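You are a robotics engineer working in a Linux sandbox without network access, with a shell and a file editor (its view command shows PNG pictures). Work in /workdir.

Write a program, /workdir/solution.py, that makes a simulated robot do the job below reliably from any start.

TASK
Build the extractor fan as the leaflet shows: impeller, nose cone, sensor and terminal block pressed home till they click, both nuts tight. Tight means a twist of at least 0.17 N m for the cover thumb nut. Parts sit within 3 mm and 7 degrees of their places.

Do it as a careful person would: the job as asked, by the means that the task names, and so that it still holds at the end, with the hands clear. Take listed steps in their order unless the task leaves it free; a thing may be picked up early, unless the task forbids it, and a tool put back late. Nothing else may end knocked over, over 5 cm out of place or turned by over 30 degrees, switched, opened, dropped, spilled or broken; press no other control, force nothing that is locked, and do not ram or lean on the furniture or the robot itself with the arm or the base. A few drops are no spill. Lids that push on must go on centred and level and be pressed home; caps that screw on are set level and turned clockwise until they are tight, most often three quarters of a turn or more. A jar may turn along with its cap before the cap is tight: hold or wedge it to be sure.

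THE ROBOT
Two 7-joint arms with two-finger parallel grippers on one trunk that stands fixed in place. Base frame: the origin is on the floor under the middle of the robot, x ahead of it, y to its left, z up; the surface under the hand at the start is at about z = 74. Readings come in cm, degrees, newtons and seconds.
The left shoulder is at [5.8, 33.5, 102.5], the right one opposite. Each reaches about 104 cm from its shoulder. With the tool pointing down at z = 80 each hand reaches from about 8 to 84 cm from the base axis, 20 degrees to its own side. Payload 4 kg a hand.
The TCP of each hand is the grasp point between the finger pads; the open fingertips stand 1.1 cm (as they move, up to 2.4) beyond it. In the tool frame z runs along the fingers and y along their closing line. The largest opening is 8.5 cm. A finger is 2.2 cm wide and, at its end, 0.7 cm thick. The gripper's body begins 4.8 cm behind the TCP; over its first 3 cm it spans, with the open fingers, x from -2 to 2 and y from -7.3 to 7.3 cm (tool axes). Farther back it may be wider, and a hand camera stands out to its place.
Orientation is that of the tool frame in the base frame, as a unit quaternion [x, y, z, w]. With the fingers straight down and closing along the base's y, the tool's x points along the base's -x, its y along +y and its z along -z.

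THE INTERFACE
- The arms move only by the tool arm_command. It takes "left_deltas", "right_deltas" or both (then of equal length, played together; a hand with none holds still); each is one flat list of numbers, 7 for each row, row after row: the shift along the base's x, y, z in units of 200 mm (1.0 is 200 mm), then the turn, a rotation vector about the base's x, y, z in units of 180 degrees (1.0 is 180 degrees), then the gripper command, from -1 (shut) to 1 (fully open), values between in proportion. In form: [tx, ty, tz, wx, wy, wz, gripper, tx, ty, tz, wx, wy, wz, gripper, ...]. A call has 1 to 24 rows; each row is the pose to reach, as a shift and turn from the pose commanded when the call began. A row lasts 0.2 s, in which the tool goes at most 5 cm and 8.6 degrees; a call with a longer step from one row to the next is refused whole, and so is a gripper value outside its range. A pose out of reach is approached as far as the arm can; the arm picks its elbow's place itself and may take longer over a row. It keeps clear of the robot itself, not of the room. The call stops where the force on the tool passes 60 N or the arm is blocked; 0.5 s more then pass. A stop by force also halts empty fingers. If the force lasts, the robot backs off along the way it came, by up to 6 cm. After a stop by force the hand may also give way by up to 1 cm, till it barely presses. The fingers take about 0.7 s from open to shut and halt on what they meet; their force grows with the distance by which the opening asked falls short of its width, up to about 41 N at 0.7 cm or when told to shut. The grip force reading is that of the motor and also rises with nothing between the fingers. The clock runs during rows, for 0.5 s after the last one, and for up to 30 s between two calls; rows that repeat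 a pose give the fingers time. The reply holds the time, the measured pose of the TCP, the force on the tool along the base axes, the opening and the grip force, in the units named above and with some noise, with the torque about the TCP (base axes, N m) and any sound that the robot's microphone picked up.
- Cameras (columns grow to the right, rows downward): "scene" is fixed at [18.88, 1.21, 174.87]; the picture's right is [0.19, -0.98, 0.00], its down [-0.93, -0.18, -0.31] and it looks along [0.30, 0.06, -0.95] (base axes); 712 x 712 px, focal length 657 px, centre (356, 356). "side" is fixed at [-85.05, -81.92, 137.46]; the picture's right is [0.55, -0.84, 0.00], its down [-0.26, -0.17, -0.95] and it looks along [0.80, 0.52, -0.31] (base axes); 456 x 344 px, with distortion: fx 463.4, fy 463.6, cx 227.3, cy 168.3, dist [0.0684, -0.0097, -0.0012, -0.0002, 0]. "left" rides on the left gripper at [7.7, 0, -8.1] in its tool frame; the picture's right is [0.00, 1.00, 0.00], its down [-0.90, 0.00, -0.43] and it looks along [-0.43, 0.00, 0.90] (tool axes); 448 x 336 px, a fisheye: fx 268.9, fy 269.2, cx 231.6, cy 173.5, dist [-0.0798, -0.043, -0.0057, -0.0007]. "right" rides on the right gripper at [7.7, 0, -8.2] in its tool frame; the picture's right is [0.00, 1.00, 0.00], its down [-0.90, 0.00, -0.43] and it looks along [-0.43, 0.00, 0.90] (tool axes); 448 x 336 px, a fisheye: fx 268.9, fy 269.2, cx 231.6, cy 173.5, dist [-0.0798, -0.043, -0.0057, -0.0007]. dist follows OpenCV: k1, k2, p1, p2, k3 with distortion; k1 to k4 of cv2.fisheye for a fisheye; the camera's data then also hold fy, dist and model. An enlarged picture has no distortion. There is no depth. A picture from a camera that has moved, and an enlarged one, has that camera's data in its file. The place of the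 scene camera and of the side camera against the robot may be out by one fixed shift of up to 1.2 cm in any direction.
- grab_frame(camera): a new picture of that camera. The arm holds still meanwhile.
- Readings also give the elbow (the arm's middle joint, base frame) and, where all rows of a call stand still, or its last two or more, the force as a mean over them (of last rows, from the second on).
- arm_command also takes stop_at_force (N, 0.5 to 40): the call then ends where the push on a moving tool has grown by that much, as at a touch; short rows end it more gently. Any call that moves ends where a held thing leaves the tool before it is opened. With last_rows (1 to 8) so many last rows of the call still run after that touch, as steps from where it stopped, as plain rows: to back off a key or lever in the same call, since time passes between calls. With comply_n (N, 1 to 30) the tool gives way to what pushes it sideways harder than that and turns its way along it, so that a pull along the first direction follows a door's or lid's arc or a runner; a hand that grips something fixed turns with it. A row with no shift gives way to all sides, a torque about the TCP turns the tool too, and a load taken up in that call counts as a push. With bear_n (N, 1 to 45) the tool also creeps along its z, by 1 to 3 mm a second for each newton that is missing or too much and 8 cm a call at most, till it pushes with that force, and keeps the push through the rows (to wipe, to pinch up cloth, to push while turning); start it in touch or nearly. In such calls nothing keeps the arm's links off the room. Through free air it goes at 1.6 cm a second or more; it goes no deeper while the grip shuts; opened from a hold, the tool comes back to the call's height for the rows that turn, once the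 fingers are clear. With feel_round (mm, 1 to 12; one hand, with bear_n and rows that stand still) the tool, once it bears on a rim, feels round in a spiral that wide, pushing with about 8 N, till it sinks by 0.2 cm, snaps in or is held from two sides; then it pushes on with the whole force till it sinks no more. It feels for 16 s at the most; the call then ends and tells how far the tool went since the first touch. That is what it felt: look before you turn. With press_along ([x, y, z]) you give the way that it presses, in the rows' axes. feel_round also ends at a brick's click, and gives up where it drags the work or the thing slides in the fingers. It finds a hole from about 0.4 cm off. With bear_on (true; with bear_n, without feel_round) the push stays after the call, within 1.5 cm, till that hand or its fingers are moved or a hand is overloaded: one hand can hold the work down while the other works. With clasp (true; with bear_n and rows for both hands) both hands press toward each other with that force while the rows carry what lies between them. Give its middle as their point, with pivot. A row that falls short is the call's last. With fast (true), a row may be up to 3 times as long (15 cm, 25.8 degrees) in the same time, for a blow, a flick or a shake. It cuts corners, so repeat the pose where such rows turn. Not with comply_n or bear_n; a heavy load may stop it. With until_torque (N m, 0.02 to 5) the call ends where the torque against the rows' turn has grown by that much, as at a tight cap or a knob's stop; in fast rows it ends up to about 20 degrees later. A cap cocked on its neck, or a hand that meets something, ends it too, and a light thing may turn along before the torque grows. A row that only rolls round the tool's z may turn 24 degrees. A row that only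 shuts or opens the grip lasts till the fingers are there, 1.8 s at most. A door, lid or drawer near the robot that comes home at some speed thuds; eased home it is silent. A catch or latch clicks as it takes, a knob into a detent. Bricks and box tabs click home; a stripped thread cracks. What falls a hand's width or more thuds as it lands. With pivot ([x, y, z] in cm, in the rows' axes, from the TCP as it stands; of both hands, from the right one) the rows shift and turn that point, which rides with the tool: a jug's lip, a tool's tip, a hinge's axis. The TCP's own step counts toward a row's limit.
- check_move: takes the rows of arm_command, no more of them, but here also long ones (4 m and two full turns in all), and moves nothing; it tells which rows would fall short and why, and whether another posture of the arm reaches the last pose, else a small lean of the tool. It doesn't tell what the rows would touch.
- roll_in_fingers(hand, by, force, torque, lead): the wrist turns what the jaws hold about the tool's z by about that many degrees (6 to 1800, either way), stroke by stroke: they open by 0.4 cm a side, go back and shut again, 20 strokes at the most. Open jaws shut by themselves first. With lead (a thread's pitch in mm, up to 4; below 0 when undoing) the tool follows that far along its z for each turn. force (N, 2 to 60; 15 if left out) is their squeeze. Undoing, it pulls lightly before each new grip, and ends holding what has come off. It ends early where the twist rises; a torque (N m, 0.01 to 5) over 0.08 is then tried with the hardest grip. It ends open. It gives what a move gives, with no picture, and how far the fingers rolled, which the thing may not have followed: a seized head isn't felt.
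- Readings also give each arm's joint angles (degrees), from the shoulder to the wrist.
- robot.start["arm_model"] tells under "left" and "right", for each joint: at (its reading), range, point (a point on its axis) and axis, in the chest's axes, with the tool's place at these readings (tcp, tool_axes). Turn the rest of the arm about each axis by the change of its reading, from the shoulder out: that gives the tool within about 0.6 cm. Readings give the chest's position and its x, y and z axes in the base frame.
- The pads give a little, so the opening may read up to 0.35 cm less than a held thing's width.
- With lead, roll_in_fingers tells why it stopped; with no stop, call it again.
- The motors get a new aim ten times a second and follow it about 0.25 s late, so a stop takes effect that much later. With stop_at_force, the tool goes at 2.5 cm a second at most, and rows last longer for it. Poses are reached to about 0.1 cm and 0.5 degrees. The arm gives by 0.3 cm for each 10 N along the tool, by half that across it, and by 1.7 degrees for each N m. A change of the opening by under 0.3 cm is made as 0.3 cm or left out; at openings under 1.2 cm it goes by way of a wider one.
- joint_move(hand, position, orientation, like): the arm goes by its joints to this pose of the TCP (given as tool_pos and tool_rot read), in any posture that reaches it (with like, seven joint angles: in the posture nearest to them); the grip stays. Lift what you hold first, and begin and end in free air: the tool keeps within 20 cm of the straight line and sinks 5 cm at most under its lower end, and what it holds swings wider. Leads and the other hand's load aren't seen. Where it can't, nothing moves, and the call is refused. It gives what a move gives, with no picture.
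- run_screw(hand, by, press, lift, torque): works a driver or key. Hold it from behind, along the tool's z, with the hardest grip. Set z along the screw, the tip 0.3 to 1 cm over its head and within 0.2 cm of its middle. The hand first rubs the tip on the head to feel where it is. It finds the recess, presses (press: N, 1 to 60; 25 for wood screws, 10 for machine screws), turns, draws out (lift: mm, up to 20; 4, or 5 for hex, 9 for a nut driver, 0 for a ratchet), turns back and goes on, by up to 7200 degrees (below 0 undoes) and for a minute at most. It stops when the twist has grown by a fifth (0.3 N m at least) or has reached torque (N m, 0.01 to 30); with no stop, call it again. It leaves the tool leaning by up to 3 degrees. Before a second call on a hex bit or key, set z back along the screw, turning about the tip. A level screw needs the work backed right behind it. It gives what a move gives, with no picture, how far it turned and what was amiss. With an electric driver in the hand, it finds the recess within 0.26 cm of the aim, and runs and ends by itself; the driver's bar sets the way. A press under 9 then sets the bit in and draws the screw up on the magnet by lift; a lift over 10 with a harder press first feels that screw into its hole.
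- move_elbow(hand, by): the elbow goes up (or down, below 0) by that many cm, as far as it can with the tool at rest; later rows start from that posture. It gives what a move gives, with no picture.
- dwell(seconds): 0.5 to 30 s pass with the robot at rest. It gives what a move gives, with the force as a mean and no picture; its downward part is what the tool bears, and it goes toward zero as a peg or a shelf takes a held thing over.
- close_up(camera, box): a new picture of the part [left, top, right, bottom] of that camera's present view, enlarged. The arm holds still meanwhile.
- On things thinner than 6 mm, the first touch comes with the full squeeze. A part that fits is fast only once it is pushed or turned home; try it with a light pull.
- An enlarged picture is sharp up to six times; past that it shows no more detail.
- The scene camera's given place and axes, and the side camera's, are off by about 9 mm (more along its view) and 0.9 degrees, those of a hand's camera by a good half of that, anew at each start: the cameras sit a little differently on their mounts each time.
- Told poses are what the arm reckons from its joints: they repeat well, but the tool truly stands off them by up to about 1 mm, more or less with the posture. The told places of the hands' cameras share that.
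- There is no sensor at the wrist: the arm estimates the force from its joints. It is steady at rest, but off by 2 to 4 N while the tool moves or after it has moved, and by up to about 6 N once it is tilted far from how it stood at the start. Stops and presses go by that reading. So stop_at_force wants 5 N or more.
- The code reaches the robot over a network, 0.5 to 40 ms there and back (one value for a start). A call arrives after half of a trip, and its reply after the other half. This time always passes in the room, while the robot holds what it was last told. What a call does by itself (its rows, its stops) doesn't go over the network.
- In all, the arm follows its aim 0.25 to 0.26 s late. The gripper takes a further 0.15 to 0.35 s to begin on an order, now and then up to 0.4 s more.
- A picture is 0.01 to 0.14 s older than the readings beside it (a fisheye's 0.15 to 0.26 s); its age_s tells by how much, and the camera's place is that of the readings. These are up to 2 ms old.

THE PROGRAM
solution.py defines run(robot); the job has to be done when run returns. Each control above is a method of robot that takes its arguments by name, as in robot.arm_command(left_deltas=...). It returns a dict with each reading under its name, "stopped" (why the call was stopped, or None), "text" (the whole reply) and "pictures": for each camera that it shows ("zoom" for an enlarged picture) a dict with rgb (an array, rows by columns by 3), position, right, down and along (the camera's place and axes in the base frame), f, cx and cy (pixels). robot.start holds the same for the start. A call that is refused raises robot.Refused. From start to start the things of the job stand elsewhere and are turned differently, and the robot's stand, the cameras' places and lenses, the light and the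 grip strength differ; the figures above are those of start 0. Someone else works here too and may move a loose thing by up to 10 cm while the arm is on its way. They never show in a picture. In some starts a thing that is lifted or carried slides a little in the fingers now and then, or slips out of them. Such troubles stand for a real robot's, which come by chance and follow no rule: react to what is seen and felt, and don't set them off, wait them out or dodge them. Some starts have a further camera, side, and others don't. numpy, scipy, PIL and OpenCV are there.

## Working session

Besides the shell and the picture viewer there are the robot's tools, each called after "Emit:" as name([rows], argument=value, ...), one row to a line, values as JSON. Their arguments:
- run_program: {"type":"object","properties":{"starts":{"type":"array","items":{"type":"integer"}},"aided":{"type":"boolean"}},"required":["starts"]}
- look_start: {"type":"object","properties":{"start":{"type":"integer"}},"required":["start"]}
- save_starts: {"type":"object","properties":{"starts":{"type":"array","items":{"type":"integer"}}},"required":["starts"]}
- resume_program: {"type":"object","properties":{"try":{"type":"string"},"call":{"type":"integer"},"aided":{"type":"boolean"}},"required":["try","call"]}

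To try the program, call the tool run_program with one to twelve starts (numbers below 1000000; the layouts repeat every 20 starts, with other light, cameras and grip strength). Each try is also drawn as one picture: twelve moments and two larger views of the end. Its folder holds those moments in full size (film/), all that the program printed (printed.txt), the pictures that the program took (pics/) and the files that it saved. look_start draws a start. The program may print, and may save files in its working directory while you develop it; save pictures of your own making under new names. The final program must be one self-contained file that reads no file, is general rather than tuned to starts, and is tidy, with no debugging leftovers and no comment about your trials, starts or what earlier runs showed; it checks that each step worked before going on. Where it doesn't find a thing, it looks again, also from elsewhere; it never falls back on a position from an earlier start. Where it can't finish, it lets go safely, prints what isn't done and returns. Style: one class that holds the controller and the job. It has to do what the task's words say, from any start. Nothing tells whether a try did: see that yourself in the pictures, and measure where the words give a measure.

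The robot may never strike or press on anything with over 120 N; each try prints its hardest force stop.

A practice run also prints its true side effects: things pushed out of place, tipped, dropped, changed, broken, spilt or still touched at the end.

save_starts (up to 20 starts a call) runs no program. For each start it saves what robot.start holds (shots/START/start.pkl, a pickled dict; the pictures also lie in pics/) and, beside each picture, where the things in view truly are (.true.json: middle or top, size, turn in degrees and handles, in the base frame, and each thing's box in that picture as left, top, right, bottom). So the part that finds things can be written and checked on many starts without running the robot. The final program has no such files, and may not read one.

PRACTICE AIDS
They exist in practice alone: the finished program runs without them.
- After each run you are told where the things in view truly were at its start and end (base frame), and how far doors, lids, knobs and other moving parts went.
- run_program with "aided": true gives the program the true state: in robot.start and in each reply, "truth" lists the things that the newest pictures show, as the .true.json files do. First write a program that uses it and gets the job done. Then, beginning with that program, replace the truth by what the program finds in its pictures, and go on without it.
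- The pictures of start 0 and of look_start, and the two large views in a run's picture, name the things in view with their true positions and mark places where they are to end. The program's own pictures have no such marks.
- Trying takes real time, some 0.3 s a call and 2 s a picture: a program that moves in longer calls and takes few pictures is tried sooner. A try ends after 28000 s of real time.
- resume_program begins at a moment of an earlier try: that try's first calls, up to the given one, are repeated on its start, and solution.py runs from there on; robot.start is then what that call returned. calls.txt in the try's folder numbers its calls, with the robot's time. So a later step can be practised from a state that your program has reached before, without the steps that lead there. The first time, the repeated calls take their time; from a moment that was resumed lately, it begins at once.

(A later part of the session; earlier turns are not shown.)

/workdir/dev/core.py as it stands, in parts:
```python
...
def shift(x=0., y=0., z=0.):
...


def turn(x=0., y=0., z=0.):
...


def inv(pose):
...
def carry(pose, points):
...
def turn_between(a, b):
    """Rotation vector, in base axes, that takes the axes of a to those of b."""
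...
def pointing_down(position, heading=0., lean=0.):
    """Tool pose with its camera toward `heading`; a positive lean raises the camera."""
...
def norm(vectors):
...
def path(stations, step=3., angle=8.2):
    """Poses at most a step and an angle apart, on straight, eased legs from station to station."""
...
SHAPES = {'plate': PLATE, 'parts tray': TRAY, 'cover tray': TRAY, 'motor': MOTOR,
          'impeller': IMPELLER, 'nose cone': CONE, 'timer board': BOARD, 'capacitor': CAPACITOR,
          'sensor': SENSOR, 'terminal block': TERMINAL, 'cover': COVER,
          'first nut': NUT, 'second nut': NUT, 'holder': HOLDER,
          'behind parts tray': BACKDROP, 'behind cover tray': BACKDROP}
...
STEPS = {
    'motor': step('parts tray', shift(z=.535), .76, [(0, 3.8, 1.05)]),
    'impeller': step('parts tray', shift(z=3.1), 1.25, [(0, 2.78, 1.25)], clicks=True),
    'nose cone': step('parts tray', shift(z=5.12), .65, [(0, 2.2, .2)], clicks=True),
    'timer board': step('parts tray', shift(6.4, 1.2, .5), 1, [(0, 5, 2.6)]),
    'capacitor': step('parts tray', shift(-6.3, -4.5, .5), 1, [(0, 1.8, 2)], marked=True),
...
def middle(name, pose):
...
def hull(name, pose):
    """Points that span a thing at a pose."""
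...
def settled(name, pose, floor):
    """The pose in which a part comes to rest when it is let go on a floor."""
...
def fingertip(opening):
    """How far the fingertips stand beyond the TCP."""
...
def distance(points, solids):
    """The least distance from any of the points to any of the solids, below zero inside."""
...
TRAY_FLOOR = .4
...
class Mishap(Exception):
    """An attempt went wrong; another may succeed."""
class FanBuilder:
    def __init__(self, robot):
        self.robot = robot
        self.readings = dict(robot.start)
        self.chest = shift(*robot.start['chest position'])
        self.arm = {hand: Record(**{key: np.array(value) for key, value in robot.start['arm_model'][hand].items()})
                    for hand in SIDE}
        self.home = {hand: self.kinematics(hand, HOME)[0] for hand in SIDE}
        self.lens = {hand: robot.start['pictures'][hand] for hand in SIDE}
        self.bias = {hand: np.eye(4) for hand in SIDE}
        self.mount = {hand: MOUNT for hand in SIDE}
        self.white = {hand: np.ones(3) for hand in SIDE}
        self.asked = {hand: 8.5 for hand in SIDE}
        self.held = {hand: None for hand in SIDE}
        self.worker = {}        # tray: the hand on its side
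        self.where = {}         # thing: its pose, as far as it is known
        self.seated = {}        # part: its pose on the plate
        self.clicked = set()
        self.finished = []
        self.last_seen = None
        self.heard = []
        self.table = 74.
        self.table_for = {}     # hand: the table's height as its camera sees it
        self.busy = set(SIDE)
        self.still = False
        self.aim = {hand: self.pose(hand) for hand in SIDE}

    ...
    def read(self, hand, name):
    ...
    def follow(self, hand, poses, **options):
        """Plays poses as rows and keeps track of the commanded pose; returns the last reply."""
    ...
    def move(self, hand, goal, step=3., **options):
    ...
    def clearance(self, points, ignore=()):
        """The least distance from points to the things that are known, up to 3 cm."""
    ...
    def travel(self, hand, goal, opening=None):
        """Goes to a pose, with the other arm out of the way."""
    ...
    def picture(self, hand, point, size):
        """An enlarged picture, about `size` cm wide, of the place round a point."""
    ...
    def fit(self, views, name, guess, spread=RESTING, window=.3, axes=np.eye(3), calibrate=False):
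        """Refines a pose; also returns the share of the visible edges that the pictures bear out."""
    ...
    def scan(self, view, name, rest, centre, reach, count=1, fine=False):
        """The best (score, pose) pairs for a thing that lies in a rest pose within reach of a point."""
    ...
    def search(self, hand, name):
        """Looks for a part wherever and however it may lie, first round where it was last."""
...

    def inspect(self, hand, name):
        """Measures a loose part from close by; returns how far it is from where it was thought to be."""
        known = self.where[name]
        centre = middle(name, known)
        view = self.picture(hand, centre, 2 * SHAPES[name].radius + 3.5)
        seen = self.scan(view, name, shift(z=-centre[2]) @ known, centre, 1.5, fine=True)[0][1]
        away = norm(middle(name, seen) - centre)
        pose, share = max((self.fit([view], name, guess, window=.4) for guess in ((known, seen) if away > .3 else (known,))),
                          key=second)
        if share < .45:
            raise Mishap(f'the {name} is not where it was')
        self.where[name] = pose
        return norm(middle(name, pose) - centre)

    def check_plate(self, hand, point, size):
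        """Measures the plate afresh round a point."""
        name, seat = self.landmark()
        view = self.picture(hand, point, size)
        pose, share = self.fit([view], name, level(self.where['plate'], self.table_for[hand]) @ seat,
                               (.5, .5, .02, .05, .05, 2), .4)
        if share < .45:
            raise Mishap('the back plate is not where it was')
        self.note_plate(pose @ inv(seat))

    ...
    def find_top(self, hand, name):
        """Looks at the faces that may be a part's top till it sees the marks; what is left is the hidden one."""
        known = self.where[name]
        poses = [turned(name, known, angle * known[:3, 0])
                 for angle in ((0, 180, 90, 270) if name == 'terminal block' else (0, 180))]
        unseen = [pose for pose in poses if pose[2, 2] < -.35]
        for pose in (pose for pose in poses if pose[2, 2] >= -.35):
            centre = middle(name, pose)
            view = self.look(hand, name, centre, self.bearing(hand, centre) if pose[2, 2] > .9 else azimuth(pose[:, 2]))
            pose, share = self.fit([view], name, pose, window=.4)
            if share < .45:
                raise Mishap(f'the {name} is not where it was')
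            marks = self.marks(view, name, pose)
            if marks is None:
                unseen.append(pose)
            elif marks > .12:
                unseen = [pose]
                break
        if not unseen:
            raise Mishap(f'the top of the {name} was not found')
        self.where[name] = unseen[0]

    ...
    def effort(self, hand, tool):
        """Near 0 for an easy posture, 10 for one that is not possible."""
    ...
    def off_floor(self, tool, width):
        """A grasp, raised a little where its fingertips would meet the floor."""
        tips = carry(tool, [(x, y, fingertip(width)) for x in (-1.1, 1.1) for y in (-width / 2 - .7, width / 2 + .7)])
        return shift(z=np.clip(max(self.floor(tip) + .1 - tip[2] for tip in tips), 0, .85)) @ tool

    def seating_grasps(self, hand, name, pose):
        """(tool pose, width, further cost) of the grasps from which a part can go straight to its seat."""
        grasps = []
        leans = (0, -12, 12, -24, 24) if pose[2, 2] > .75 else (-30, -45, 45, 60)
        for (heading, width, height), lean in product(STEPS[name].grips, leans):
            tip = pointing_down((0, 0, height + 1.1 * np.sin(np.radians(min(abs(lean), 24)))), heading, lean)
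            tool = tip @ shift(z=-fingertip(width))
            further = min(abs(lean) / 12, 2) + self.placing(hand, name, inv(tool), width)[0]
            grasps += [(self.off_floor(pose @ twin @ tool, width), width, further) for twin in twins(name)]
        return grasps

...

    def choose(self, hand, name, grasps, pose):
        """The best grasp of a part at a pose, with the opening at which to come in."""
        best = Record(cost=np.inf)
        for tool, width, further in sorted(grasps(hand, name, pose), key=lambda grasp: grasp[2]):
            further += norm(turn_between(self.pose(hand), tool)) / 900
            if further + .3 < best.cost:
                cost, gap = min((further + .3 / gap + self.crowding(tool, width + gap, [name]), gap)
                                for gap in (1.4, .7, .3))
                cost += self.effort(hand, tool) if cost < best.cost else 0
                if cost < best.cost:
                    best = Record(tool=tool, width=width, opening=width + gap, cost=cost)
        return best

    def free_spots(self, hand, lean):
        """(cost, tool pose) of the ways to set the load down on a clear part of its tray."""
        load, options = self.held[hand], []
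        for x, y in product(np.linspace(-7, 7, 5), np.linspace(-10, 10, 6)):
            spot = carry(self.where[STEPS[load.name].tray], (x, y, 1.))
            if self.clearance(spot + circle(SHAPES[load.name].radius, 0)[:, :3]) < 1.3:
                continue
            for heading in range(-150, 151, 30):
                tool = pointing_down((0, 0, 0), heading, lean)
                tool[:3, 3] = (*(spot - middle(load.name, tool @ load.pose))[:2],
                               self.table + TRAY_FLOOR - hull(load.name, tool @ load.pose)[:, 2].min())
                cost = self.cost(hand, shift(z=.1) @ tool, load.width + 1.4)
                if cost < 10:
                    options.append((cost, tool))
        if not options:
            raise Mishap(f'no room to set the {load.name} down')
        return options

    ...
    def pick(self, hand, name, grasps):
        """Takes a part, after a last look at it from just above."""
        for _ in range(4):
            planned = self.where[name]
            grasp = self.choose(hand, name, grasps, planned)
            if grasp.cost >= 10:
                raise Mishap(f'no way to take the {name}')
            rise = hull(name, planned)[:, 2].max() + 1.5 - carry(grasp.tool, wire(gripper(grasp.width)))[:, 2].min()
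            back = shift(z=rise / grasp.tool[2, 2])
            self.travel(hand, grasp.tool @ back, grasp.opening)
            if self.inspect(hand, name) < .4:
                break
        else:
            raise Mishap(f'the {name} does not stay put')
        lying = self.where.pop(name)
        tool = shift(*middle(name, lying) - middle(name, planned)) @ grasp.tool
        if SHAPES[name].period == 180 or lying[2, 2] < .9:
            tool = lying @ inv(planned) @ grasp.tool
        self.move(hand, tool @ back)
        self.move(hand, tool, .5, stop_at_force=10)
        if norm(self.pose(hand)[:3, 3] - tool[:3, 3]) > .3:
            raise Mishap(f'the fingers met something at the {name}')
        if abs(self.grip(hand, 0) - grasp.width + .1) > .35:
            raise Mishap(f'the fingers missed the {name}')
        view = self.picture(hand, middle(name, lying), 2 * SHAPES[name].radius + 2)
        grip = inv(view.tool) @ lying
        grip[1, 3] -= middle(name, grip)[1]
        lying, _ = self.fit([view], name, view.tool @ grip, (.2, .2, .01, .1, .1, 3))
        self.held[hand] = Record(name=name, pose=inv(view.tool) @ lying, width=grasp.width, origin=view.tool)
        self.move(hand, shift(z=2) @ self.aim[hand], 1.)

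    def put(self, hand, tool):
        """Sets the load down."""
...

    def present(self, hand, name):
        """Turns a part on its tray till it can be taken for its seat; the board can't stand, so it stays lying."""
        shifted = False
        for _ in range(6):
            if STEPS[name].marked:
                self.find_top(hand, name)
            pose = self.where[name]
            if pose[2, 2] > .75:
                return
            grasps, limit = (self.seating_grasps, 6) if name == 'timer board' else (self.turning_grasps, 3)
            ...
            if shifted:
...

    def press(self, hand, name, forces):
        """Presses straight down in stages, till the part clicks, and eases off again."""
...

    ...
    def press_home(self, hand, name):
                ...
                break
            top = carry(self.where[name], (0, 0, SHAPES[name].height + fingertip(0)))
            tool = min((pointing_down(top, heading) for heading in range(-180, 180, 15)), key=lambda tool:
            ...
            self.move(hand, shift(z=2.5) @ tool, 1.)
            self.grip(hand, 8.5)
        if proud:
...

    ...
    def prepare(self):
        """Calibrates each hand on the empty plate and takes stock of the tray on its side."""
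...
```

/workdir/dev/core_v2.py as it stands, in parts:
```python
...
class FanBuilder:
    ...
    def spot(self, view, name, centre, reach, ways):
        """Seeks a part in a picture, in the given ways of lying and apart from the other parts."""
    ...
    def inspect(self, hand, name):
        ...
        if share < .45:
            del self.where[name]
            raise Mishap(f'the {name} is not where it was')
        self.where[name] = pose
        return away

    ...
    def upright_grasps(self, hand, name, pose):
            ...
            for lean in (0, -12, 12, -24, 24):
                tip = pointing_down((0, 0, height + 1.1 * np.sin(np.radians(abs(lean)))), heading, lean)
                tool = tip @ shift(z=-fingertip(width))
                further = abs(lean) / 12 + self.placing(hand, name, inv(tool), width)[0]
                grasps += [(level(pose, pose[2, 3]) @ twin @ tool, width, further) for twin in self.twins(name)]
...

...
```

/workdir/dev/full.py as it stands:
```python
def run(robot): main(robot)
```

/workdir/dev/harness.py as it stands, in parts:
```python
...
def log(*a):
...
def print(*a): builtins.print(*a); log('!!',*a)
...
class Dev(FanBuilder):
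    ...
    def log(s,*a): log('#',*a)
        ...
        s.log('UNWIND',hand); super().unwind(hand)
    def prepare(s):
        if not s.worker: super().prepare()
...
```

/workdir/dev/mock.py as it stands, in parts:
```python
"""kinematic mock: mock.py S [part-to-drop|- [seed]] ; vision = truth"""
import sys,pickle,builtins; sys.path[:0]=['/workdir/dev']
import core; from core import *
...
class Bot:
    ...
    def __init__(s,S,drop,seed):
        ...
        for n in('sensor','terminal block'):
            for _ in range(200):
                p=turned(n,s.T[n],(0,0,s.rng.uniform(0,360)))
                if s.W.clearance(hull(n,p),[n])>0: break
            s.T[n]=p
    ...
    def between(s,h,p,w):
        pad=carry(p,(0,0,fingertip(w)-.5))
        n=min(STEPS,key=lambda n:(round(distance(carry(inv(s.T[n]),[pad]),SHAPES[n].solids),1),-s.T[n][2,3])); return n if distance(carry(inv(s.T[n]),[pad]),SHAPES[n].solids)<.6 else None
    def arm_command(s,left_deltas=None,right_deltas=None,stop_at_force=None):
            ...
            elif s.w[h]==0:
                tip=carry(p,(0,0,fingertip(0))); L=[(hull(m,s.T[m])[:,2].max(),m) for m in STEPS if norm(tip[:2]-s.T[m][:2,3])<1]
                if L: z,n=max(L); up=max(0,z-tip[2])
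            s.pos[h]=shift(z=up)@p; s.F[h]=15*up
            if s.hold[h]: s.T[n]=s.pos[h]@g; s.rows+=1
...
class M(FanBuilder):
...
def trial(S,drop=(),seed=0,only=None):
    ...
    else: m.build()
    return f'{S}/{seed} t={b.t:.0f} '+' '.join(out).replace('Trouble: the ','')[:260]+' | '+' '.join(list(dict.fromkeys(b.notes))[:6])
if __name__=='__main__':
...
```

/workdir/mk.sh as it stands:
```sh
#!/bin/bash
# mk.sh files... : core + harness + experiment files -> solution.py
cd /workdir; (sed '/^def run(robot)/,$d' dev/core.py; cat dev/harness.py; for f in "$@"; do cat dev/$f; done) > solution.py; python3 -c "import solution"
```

View /workdir/v.png

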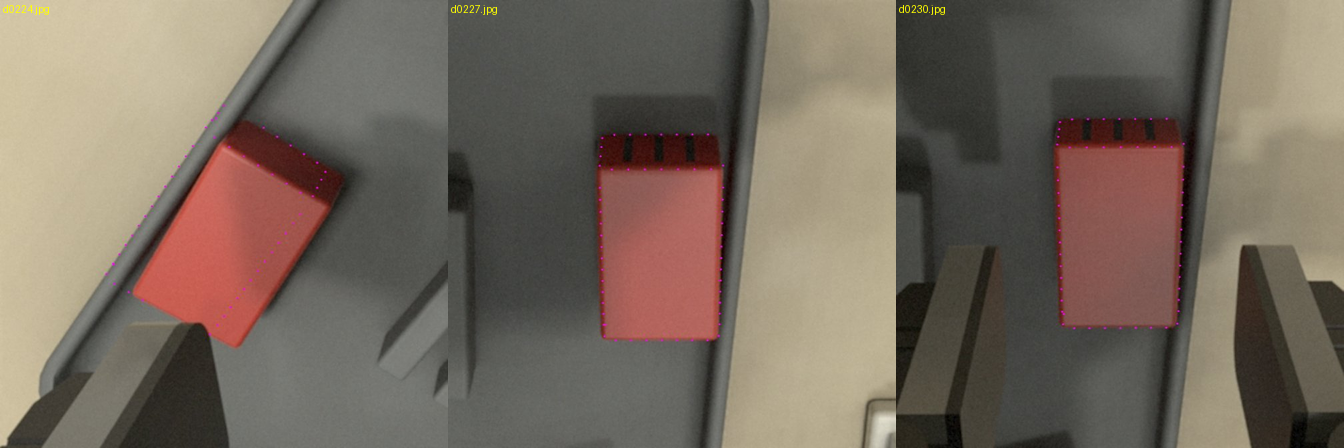

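```bash
cd /workdir && cat > dev/ed.py <<'E'
class Ed:
    def __init__(s,p='/workdir/dev/core.py'): s.p=p; s.s=open(p).read()
    def rep(s,a,b,many=False):
        assert s.s.count(a)>=1 if many else s.s.count(a)==1,(a,s.s.count(a)); s.s=s.s.replace(a,b)
    def between(s,a,b,new):
        i=s.s.index(a); j=s.s.index(b,i); s.s=s.s[:i]+new+s.s[j:]
    def save(s): compile(s.s,s.p,'exec'); open(s.p,'w').write(s.s)
E
python3 - <<'E'
import sys; sys.path[:0]=['/workdir/dev']
from ed import Ed
e=Ed()
e.rep("        self.finished = []\n","        self.finished = []\n        self.tried = []         # tool poses of the grasps made so far\n")
e.between("    def inspect(self","    def check_plate(self",'''    def measure(self, view, name, known):
        """The pose of a loose part that is thought to lie at a known one."""
        centre = middle(name, known)
        seen = self.scan(view, name, shift(z=-centre[2]) @ known, centre, 1.5, fine=True)[0][1]
        guesses = (known, seen) if norm(middle(name, seen) - centre) > .2 else (known,)
        pose, share = max((self.fit([view], name, guess, window=.4) for guess in guesses), key=second)
        if share < .45 or pose[:3, 2] @ known[:3, 2] < 0:
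            raise Mishap(f'the {name} is not where it was')
        return pose

''')
e.rep('''            pose, share = self.fit([view], name, pose, window=.4)
            if share < .45:
                raise Mishap(f'the {name} is not where it was')
            marks =''','''            pose = self.measure(view, name, pose)
            marks =''')
e.rep('''            if self.inspect(hand, name) < .4:
                break
''','''            centre = middle(name, planned)
            lying = self.where[name] = self.measure(self.picture(hand, centre, size), name, planned)
            if norm(middle(name, lying) - centre) < .4:
                break
''')
e.rep('''        for _ in range(4):
            planned = self.where[name]
''','''        size = 2 * SHAPES[name].radius + 3
        for _ in range(4):
            planned = self.where[name]
''')
e.rep('''        lying = self.where.pop(name)
        tool = shift(*middle(name, lying) - middle(name, planned)) @ grasp.tool
''','''        del self.where[name]
        self.tried.append(grasp.tool)
        tool = shift(*middle(name, lying) - centre) @ grasp.tool
''')
e.rep("view = self.picture(hand, middle(name, lying), 2 * SHAPES[name].radius + 2)\n        grip =","view = self.picture(hand, middle(name, lying), size - 1)\n        grip =")
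e.between("    def choose(self","    def free_spots(self",'''    def choose(self, hand, name, grasps, pose):
        """The best grasp of a part at a pose, with the opening at which to come in; rather a new one than a tried one."""
        best = Record(cost=np.inf)
        for tool, width, cost in sorted(grasps(hand, name, pose), key=itemgetter(2)):
            cost += norm(turn_between(self.pose(hand), tool)) / 900
            cost += 2 * sum(norm((tool - tried)[:3, 3]) < .7 and norm(turn_between(tool, tried)) < 20
                            for tried in self.tried)
            if cost + .3 < best.cost:
                shut = self.crowding(tool, width, [name])
                crowding, gap = min((.3 / gap + max(shut, self.crowding(tool, width + gap, [name])), gap)
                                    for gap in (1.4, .7, .3))
                cost += crowding + (self.effort(hand, tool) if cost + crowding < best.cost else 0)
                if cost < best.cost:
                    best = Record(tool=tool, width=width, opening=width + gap, cost=cost)
        return best

''')
e.rep("leans = (0, -12, 12, -24, 24) if pose[2, 2] > .75 else (-30, -45, 45, 60)\n        for (heading, width, height), lean in product(STEPS[name].grips, leans):","for (heading, width, height), lean in product(STEPS[name].grips, (0, -12, 12, -24, 24)):")
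e.rep("np.sin(np.radians(min(abs(lean), 24)))","np.sin(np.radians(abs(lean)))")
e.rep("further = min(abs(lean) / 12, 2) + ","further = abs(lean) / 12 + ")
e.rep("for tip in tips), 0, .85))","for tip in tips), 0, 1))")
e.between("    def present(self","    def press(self",'''    def touch(self, hand, name):
        """Sets the shut fingers on top of a part."""
        pose = self.where[name]
        top = np.r_[middle(name, pose)[:2], hull(name, pose)[:, 2].max() + fingertip(0)]
        tool = min((pointing_down(top, heading) for heading in range(-180, 180, 15)), key=lambda tool:
                   self.cost(hand, tool, 0, [name]) + norm(turn_between(self.pose(hand), tool)) / 300)
        self.travel(hand, shift(z=1.5) @ tool, 0)
        self.move(hand, shift(z=-.6) @ tool, .2, stop_at_force=6)

    def drag(self, hand, name):
        """Draws a part that is hemmed in to where it has more room."""
        pose = self.where[name]
        way = max((carry(turn(z=angle), (2.5, 0, 0)) for angle in range(0, 360, 20)), key=lambda way: sum(
            self.clearance(hull(name, pose) + part * way, [name]) for part in (.15, .3, .6, 1)))
        self.touch(hand, name)
        self.move(hand, shift(*way + (0, 0, -.25)) @ self.pose(hand), .3)
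        self.move(hand, shift(z=3) @ self.aim[hand], 1.)
        del self.where[name]
        self.last_seen = middle(name, pose) + way
        self.search(hand, name)

    def present(self, hand, name):
        """Shifts and turns a part till it stands and can be taken for its seat."""
        shifted = False
        for _ in range(8):
            if STEPS[name].marked:
                self.find_top(hand, name)
            pose = self.where[name]
            upright, lying = pose[2, 2] > .75, abs(pose[2, 2]) < .5
            grasps = self.seating_grasps if upright else self.turning_grasps
            cost = self.choose(hand, name, grasps, pose).cost
            shifted = (lying and cost > (10 if shifted else 3)
                       and self.choose(hand, name, self.flat_grasps, pose).cost < 10)
            if shifted:
                self.pick(hand, name, self.flat_grasps)
                grip = self.held[hand].pose
                self.put(hand, min(self.free_spots(hand, 0), key=lambda spot: spot[0] + self.choose(
                    hand, name, grasps, settled(name, spot[1] @ grip, self.table + TRAY_FLOOR)).cost)[1])
            elif cost >= 10:
                self.drag(hand, name)
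            elif upright:
                return
            else:
                self.pick(hand, name, grasps)
                self.put(hand, min(self.free_spots(hand, 60), key=first)[1])
        raise Mishap(f'the {name} does not stand up')

''')
e.between("            top = carry(self.where[name], (0, 0, SHAPES[name].height + fingertip(0)))","            self.grip(hand, 8.5)",'''            self.touch(hand, name)
            self.press(hand, name, (14, 22, 30, 38) + (46, 53) * clicks)
            self.move(hand, shift(z=2.5) @ self.aim[hand], 1.)
''')
e.save()
e=Ed('/workdir/dev/mock.py')
e.rep("pad=carry(p,(0,0,fingertip(w)-.5))","pad=carry(p,[(x,0,fingertip(w)-z) for x in(-1,0,1) for z in(.2,.6)])")
e.rep("distance(carry(inv(s.T[n]),[pad]),SHAPES[n].solids)","distance(carry(inv(s.T[n]),pad),SHAPES[n].solids)",True)
e.rep("if L: z,n=max(L); up=max(0,z-tip[2])","if L: z,n=max(L); up=max(0,z-tip[2])\n                if L and up>.1 and n not in s.order: s.T[n]=shift(*(p-s.pos[h])[:2,3])@s.T[n]; s.notes.append('drag')")
e.rep("if norm(tip[:2]-s.T[m][:2,3])<1]","if norm(tip[:2]-middle(m,s.T[m])[:2])<1]")
e.rep("            for _ in range(200):","            for _ in range(2000):")
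e.rep("if s.W.clearance(hull(n,p),[n])>0: break","if s.W.clearance(hull(n,p),[n])>-.03: break")
e.rep("[:260]+' | '+' '.join(list(dict.fromkeys(b.notes))[:6])","[:110]+' | '+' '.join([x for x in dict.fromkeys(b.notes) if x[:5] not in('joint','unwin')][:4])")
e.save()
e=Ed('/workdir/dev/harness.py')
e.rep("    def prepare(s):","    def drag(s,hand,name):\n        s.log('UNWIND-no: DRAG',name); super().drag(hand,name)\n    def prepare(s):")
e.save()
E
cat > dev/mk2.py <<'E'
import sys; sys.path[:0]=['/workdir/dev']
from mock import *
for a in sys.argv[1:]:
    S,n=a.split(':'); S=int(S); builtins.print(trial(S%20,[n] if n[0]!='-' else [],S,n.strip('-')),flush=True)
E
export OMP_NUM_THREADS=1 OPENBLAS_NUM_THREADS=1
(python3 dev/mk2.py "0:timer board" "1:timer board" "6:timer board" "12:timer board" "16:timer board" "18:timer board" "19:timer board" "18:terminal block" "18:first nut" > /tmp/a.txt 2>&1 &); python3 dev/mk2.py "2:-sensor" "0:first nut" "2:motor" "6:first nut" "13:first nut" "15:nose cone" "19:motor" "9:nose cone"; sleep 45; cat /tmp/a.txt
```

```text
2/2 t=115 ok | 
0/0 t=885 first nut left the fingers. first nut does not stand up. first nut does not stand up. first nut does not stand | DROP first nut up=-1 floor=0.4 [ 12.5 -11.2] drag hit78:-0.11:first nut hit96:-0.11:first nut
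2/2 t=112 motor left the fingers. ok | DROP motor up=0 floor=0.0 [  1.6 -13.1]
6/6 t=209 first nut left the fingers. ok | DROP first nut up=-1 floor=7.3 [ 8.1 -5.5]
13/13 t=915 first nut left the fingers. first nut does not stand up. first nut does not stand up. first nut does not stand | DROP first nut up=-1 floor=0.0 [11.  -4.8] drag hit76:-0.11:first nut hit76:-0.05:first nut
15/15 t=1030 nose cone left the fingers. nose cone does not stand up. nose cone does not stand up. nose cone does not stand | DROP nose cone up=0 floor=0.4 [-19.1  -3.8] drag hit71:-0.11:nose cone hit90:-0.11:nose cone
19/19 t=88 motor left the fingers. ok | DROP motor up=1 floor=0.0 [-10.9  -0.3]
9/9 t=131 nose cone left the fingers. ok | DROP nose cone up=-1 floor=0.0 [-11.1   4.2] hit68:-0.19:plate hit68:-0.39:plate hit69:-0.39:plate
0/0 t=123 timer board left the fingers. ok | DROP timer board up=0 floor=0.4 [-19.2   7.7]
1/1 t=110 timer board left the fingers. ok | DROP timer board up=0 floor=0.4 [-21.   3.]
6/6 t=116 timer board left the fingers. ok | DROP timer board up=0 floor=0.0 [-12.6   7.3]
12/12 t=136 timer board left the fingers. ok | DROP timer board up=0 floor=0.0 [-7.7 12. ]
16/16 t=929 timer board left the fingers. timer board does not stand up. timer board does not stand up. timer board does n | DROP timer board up=0 floor=0.4 [-24.8   5.3] drag hit71:-0.03:timer board hit72:-0.06:timer board
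18/18 t=127 timer board left the fingers. ok | DROP timer board up=0 floor=0.0 [-6.9 13.4]
19/19 t=1074 timer board left the fingers. timer board does not stand up. timer board does not stand up. timer board does n | DROP timer board up=0 floor=0.0 [-8.7 11.1] drag hit76:-0.03:timer board hit76:-0.06:timer board
18/18 t=121 terminal block left the fingers. ok | DROP terminal block up=1 floor=0.4 [-21.9  12.2]
18/18 t=173 first nut left the fingers. ok | DROP first nut up=0 floor=7.3 [ 7.7 -6.8]
```

```bash
cd /workdir && cat > dev/mk3.py <<'E'
import sys,traceback; sys.path[:0]=['/workdir/dev']
import mock; from mock import *
np.set_printoptions(precision=2,suppress=True,legacy='1.25'); N=[0]
class Stop(Exception): pass
def choose(s,hand,name,grasps,pose):
    g=FanBuilder.choose(s,hand,name,grasps,pose); who=traceback.extract_stack(limit=2)[0].name
    if who!='<lambda>' and s.tried:
        L=grasps(hand,name,pose); R=sorted((round(max(s.crowding(t,w,[name]),s.crowding(t,w+.3,[name])),2),round(float(s.effort(hand,t)),1),round(float(f),1)) for t,w,f in L)
        builtins.print(f'{s.robot.t:.0f}',who,grasps.__name__,round(g.cost,1),middle(name,pose),'tray',carry(inv(s.where[STEPS[name].tray]),middle(name,pose))[:2],'z',pose[:3,2],'room',round(s.clearance(hull(name,pose),[name]),2),R[:5]); N[0]+=1
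        if N[0]>int(sys.argv[2]): raise Stop
    return g
M.choose=choose
S,n=sys.argv[1].split(':'); S=int(S)
try: builtins.print(trial(S%20,[n] if n[0]!='-' else [],S,n.strip('-')))
except Stop: pass
E
export OMP_NUM_THREADS=1 OPENBLAS_NUM_THREADS=1; for a in "0:first nut" "15:nose cone" "16:timer board" "19:timer board"; do echo $a; python3 dev/mk3.py "$a" 5 | cut -c1-220; done
```

```text
0:first nut
72 present turning_grasps 10.4 [ 33.94 -14.54  75.48] tray [ -9.37 -12.37] z [-0.  0. -1.] room 0.53 [(10.05, 0.1, 0.0), (10.14, 0.0, 0.0), (10.15, 10.0, 0.0), (10.17, 1.0, 0.0), (10.18, 0.0, 0.0)]
90 present turning_grasps 10.4 [ 33.94 -14.54  75.48] tray [ -9.37 -12.37] z [-0.  0. -1.] room 0.53 [(10.05, 0.1, 0.0), (10.14, 0.0, 0.0), (10.15, 10.0, 0.0), (10.17, 1.0, 0.0), (10.18, 0.0, 0.0)]
108 present turning_grasps 10.4 [ 33.94 -14.54  75.48] tray [ -9.37 -12.37] z [-0.  0. -1.] room 0.53 [(10.05, 0.1, 0.0), (10.14, 0.0, 0.0), (10.15, 10.0, 0.0), (10.17, 1.0, 0.0), (10.18, 0.0, 0.0)]
126 present turning_grasps 10.4 [ 33.94 -14.54  75.48] tray [ -9.37 -12.37] z [-0.  0. -1.] room 0.53 [(10.05, 0.1, 0.0), (10.14, 0.0, 0.0), (10.15, 10.0, 0.0), (10.17, 1.0, 0.0), (10.18, 0.0, 0.0)]
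145 present turning_grasps 10.4 [ 33.94 -14.54  75.48] tray [ -9.37 -12.37] z [-0.  0. -1.] room 0.53 [(10.05, 0.1, 0.0), (10.14, 0.0, 0.0), (10.15, 10.0, 0.0), (10.17, 1.0, 0.0), (10.18, 0.0, 0.0)]
163 present turning_grasps 10.4 [ 33.94 -14.54  75.48] tray [ -9.37 -12.37] z [-0.  0. -1.] room 0.53 [(10.05, 0.1, 0.0), (10.14, 0.0, 0.0), (10.15, 10.0, 0.0), (10.17, 1.0, 0.0), (10.18, 0.0, 0.0)]
15:nose cone
65 present turning_grasps 14.2 [42.63 22.93 75.49] tray [ 9.42 -1.12] z [-0.64  0.76  0.  ] room 0.49 [(0.99, 10.0, 3.5), (1.11, 10.0, 2.5), (10.14, 10.0, 1.3), (10.45, 10.0, 0.0), (10.47, 0.3, 3.5)]
65 present flat_grasps 10.5 [42.63 22.93 75.49] tray [ 9.42 -1.12] z [-0.64  0.76  0.  ] room 0.49 [(9.96, 0.0, 0.5), (9.96, 0.2, 0.5), (10.02, 0.0, 0.0), (10.02, 0.2, 0.0), (10.15, 0.0, 0.5)]
84 present turning_grasps 14.2 [42.63 22.93 75.49] tray [ 9.42 -1.12] z [-0.64  0.76  0.  ] room 0.49 [(0.99, 10.0, 3.5), (1.11, 10.0, 2.5), (10.14, 10.0, 1.3), (10.45, 10.0, 0.0), (10.47, 0.3, 3.5)]
84 present flat_grasps 10.5 [42.63 22.93 75.49] tray [ 9.42 -1.12] z [-0.64  0.76  0.  ] room 0.49 [(9.96, 0.0, 0.5), (9.96, 0.2, 0.5), (10.02, 0.0, 0.0), (10.02, 0.2, 0.0), (10.15, 0.0, 0.5)]
103 present turning_grasps 14.2 [42.63 22.93 75.49] tray [ 9.42 -1.12] z [-0.64  0.76  0.  ] room 0.49 [(0.99, 10.0, 3.5), (1.11, 10.0, 2.5), (10.14, 10.0, 1.3), (10.45, 10.0, 0.0), (10.47, 0.3, 3.5)]
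103 present flat_grasps 10.5 [42.63 22.93 75.49] tray [ 9.42 -1.12] z [-0.64  0.76  0.  ] room 0.49 [(9.96, 0.0, 0.5), (9.96, 0.2, 0.5), (10.02, 0.0, 0.0), (10.02, 0.2, 0.0), (10.15, 0.0, 0.5)]
16:timer board
65 present turning_grasps 10.9 [60.52 27.65 74.7 ] tray [2.16 6.78] z [0.43 0.9  0.  ] room 0.55 [(10.45, 0.0, 0.0)]
65 present flat_grasps 10.6 [60.52 27.65 74.7 ] tray [2.16 6.78] z [0.43 0.9  0.  ] room 0.55 [(10.37, 0.0, 0.0), (10.37, 0.0, 0.5), (10.37, 0.0, 0.5), (10.37, 10.0, 0.0), (10.37, 10.0, 0.5)]
85 present turning_grasps 10.9 [60.52 27.65 74.7 ] tray [2.16 6.78] z [0.43 0.9  0.  ] room 0.55 [(10.45, 0.0, 0.0)]
85 present flat_grasps 10.6 [60.52 27.65 74.7 ] tray [2.16 6.78] z [0.43 0.9  0.  ] room 0.55 [(10.37, 0.0, 0.0), (10.37, 0.0, 0.5), (10.37, 0.0, 0.5), (10.37, 10.0, 0.0), (10.37, 10.0, 0.5)]
104 present turning_grasps 10.9 [60.52 27.65 74.7 ] tray [2.16 6.78] z [0.43 0.9  0.  ] room 0.55 [(10.45, 0.0, 0.0)]
104 present flat_grasps 10.6 [60.52 27.65 74.7 ] tray [2.16 6.78] z [0.43 0.9  0.  ] room 0.55 [(10.37, 0.0, 0.0), (10.37, 0.0, 0.5), (10.37, 0.0, 0.5), (10.37, 10.0, 0.0), (10.37, 10.0, 0.5)]
19:timer board
68 present turning_grasps 10.5 [52.92 13.66 74.3 ] tray [14.84  9.42] z [-0.9  -0.44  0.  ] room 0.17 [(10.2, 0.0, 0.0)]
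68 present flat_grasps 10.4 [52.92 13.66 74.3 ] tray [14.84  9.42] z [-0.9  -0.44  0.  ] room 0.17 [(10.17, 0.1, 0.0), (10.17, 0.1, 0.0), (10.19, 0.1, 0.5), (10.19, 0.1, 0.5), (10.2, 0.1, 0.5)]
91 present turning_grasps 10.5 [52.92 13.66 74.3 ] tray [14.84  9.42] z [-0.9  -0.44  0.  ] room 0.17 [(10.2, 0.0, 0.0)]
91 present flat_grasps 10.4 [52.92 13.66 74.3 ] tray [14.84  9.42] z [-0.9  -0.44  0.  ] room 0.17 [(10.17, 0.1, 0.0), (10.17, 0.1, 0.0), (10.19, 0.1, 0.5), (10.19, 0.1, 0.5), (10.2, 0.1, 0.5)]
114 present turning_grasps 10.5 [52.92 13.66 74.3 ] tray [14.84  9.42] z [-0.9  -0.44  0.  ] room 0.17 [(10.2, 0.0, 0.0)]
114 present flat_grasps 10.4 [52.92 13.66 74.3 ] tray [14.84  9.42] z [-0.9  -0.44  0.  ] room 0.17 [(10.17, 0.1, 0.0), (10.17, 0.1, 0.0), (10.19, 0.1, 0.5), (10.19, 0.1, 0.5), (10.2, 0.1, 0.5)]
```

```bash
cd /workdir && python3 - <<'E'
import sys; sys.path[:0]=['/workdir/dev']
from ed import Ed
e=Ed()
e.rep('''        self.move(hand, shift(*way + (0, 0, -.25)) @ self.pose(hand), .3)
        self.move(hand, shift(z=3) @ self.aim[hand], 1.)
''','''        bearing = shift(z=-.3) @ self.pose(hand)
        self.follow(hand, path([self.aim[hand], bearing, shift(*way) @ bearing], .3))
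        self.move(hand, shift(z=3) @ self.aim[hand], 1.)
''')
e.save()
E
export OMP_NUM_THREADS=1 OPENBLAS_NUM_THREADS=1
(python3 dev/mk2.py "16:timer board" "19:timer board" > /tmp/a.txt 2>&1 &); python3 dev/mk2.py  "0:first nut" "13:first nut" "15:nose cone"; cat /tmp/a.txt; ./mk.sh full.py
(nohup python3 dev/mock.py "range(20,40)" "motor,nose cone,timer board,capacitor,sensor,terminal block,first nut" > /tmp/mdrop.txt 2>&1 &)
```

```text
0/0 t=230 first nut left the fingers. ok | DROP first nut up=-1 floor=0.4 [ 12.5 -11.2] drag
13/13 t=219 first nut left the fingers. ok | DROP first nut up=-1 floor=0.0 [11.  -4.8] drag hit77:-0.03:cover hit77:-0.08:cover
15/15 t=166 nose cone left the fingers. ok | DROP nose cone up=0 floor=0.4 [-19.1  -3.8] drag
16/16 t=132 timer board left the fingers. ok | DROP timer board up=0 floor=0.4 [-24.8   5.3] drag
19/19 t=161 timer board left the fingers. ok | DROP timer board up=0 floor=0.0 [-8.7 11.1] drag
```

Emit:
run_program(starts=[2,10,6], aided=true)

```text
start 2: the program ran to its end; ended at 1011 s after 529 calls; force stops 0; side effects: none; picture: runs/026_start2/film.png
truly, at the start (base frame, cm): fan back plate middle [46.6, -5.2, 78.1], turned -86.0 degrees; fan motor middle [40.7, 11.0, 76.3], turned -146.0 degrees; timer board middle [57.1, 12.2, 76.5], turned -90.0 degrees; capacitor middle [56.2, 23.2, 76.3], turned 101.0 degrees; fan cover middle [51.5, -39.0, 78.6], turned -92.0 degrees; impeller middle [41.3, 25.0, 75.7], turned 103.0 degrees; nose cone middle [50.2, 23.7, 75.1], turned -97.0 degrees; humidity sensor middle [58.5, 8.1, 75.0], turned -135.0 degrees; terminal block middle [51.0, 9.5, 75.0], turned 20.0 degrees; cover thumb nut middle [38.2, -33.9, 75.5], turned -92.0 degrees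; cover thumb nut middle [36.3, -38.2, 75.5], turned 132.0 degrees; fan parts tray middle [49.5, 18.2, 74.7], turned -90.0 degrees; fan cover tray middle [48.0, -38.8, 74.6], turned -92.0 degrees; fan leaflet middle [75.7, -19.3, 87.3], turned -91.0 degrees
truly, at the end (base frame, cm): fan back plate middle [46.6, -5.3, 78.1], turned -86.0 degrees; fan motor middle [46.7, -5.3, 76.4], turned -120.0 degrees; timer board middle [48.3, -11.6, 76.6], turned -86.0 degrees; capacitor middle [41.7, 0.7, 76.4], turned 57.0 degrees; fan cover middle [51.5, -39.0, 78.6], turned -92.0 degrees; impeller middle [46.7, -5.3, 78.5], turned 62.0 degrees; nose cone middle [46.7, -5.3, 80.0], turned -165.0 degrees; humidity sensor middle [46.7, 1.1, 76.2], turned -86.0 degrees; terminal block middle [47.5, 22.1, 75.0], turned 31.0 degrees; cover thumb nut middle [38.2, -33.9, 75.5], turned -92.0 degrees; cover thumb nut middle [36.3, -38.2, 75.5], turned 132.0 degrees; fan cover tray middle [48.0, -38.8, 74.6], turned -92.0 degrees; fan parts tray middle [49.5, 18.2, 74.7], turned -89.0 degrees
Trouble: the way of the left hand is barred.
Trouble: the terminal block is not where it was.
Trouble: the way of the left hand is barred.
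Trouble: the way of the left hand is barred.
Trouble: the way of the left hand is barred.
Trouble: the way of the left hand is barred.
Not done: terminal block, cover, first nut, second nut

start 10: the program ran to its end; ended at 1104 s after 458 calls; force stops 0; side effects: none; picture: runs/026_start10/film.png
truly, at the start (base frame, cm): fan back plate middle [43.6, 5.2, 78.1], turned -90.0 degrees; fan motor middle [37.4, 23.5, 76.3], turned 152.0 degrees; timer board middle [51.4, 26.3, 76.5], turned -86.0 degrees; capacitor middle [52.3, 32.1, 76.3], turned 57.0 degrees; fan cover middle [46.2, -17.8, 78.6], turned -94.0 degrees; impeller middle [36.2, 35.2, 75.7], turned -86.0 degrees; nose cone middle [43.2, 27.7, 75.1], turned 112.0 degrees; humidity sensor middle [52.5, 40.8, 75.0], turned -82.0 degrees; terminal block middle [56.6, 24.0, 75.0], turned -88.0 degrees; cover thumb nut middle [30.3, -14.7, 75.5], turned -127.0 degrees; cover thumb nut middle [34.3, -26.0, 75.5], turned 73.0 degrees; fan parts tray middle [43.5, 31.8, 74.7], turned -86.0 degrees; fan cover tray middle [42.7, -17.5, 74.6], turned -94.0 degrees; fan leaflet middle [76.4, 18.7, 87.3], turned -103.0 degrees
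truly, at the end (base frame, cm): fan back plate middle [43.5, 5.0, 78.1], turned -91.0 degrees; fan motor middle [43.5, 5.0, 76.4], turned 98.0 degrees; timer board middle [44.5, -1.4, 76.6], turned -91.0 degrees; capacitor middle [39.2, 11.4, 76.4], turned 3.0 degrees; fan cover middle [43.5, 5.1, 78.7], turned -92.0 degrees; impeller middle [43.5, 5.0, 78.5], turned -88.0 degrees; nose cone middle [43.5, 5.0, 80.0], turned 109.0 degrees; humidity sensor middle [44.1, 11.4, 76.2], turned -91.0 degrees; terminal block middle [37.1, 5.2, 76.0], turned -91.0 degrees; cover thumb nut middle [50.0, 11.3, 82.4], turned 95.0 degrees; cover thumb nut middle [37.0, -1.2, 82.4], turned 107.0 degrees; fan parts tray middle [43.5, 31.8, 74.7], turned -86.0 degrees; fan cover tray middle [42.7, -17.5, 74.6], turned -94.0 degrees
The fan is built.

start 6: the program ran to its end; ended at 974 s after 512 calls; force stops 0; side effects: pressed on wall right with the arm or base; picture: runs/026_start6/film.png
truly, at the start (base frame, cm): fan back plate middle [42.1, -4.1, 78.1], turned -81.0 degrees; fan motor middle [33.5, 19.1, 76.3], turned -93.0 degrees; timer board middle [50.5, 18.4, 76.5], turned -93.0 degrees; capacitor middle [49.2, 26.9, 76.3], turned 141.0 degrees; fan cover middle [47.4, -30.9, 78.6], turned -100.0 degrees; impeller middle [34.8, 31.4, 75.7], turned -18.0 degrees; nose cone middle [44.7, 17.6, 75.1], turned 9.0 degrees; humidity sensor middle [38.0, 21.4, 75.0], turned -110.0 degrees; terminal block middle [41.0, 17.0, 75.0], turned -71.0 degrees; cover thumb nut middle [32.9, -18.2, 75.5], turned 149.0 degrees; cover thumb nut middle [33.3, -35.7, 75.5], turned 161.0 degrees; fan cover tray middle [43.9, -30.2, 74.6], turned -100.0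 degrees; fan parts tray middle [43.3, 24.7, 74.7], turned -93.0 degrees; fan leaflet middle [75.8, 4.7, 87.3], turned -93.0 degrees
truly, at the end (base frame, cm): fan back plate middle [42.1, -4.2, 78.1], turned -81.0 degrees; fan motor middle [42.1, -4.2, 76.4], turned -48.0 degrees; timer board middle [44.2, -10.3, 76.6], turned -81.0 degrees; capacitor middle [36.7, 1.4, 76.4], turned 82.0 degrees; fan cover middle [47.4, -30.9, 78.6], turned -100.0 degrees; impeller middle [42.2, -4.2, 78.5], turned 3.0 degrees; nose cone middle [42.1, -4.2, 80.0], turned -116.0 degrees; humidity sensor middle [41.7, 2.3, 76.2], turned -81.0 degrees; terminal block middle [37.3, 21.8, 75.0], turned -1.0 degrees; cover thumb nut middle [32.9, -18.2, 75.5], turned 149.0 degrees; cover thumb nut middle [33.3, -35.7, 75.5], turned 161.0 degrees; fan cover tray middle [43.9, -30.2, 74.6], turned -100.0 degrees; fan parts tray middle [43.3, 24.7, 74.7], turned -93.0 degrees
Trouble: the way of the left hand is barred.
Trouble: the way of the left hand is barred.
Trouble: the way of the left hand is barred.
Trouble: the way of the left hand is barred.
Trouble: the way of the left hand is barred.
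Trouble: the way of the left hand is barred.
Not done: terminal block, cover, first nut, second nut
```

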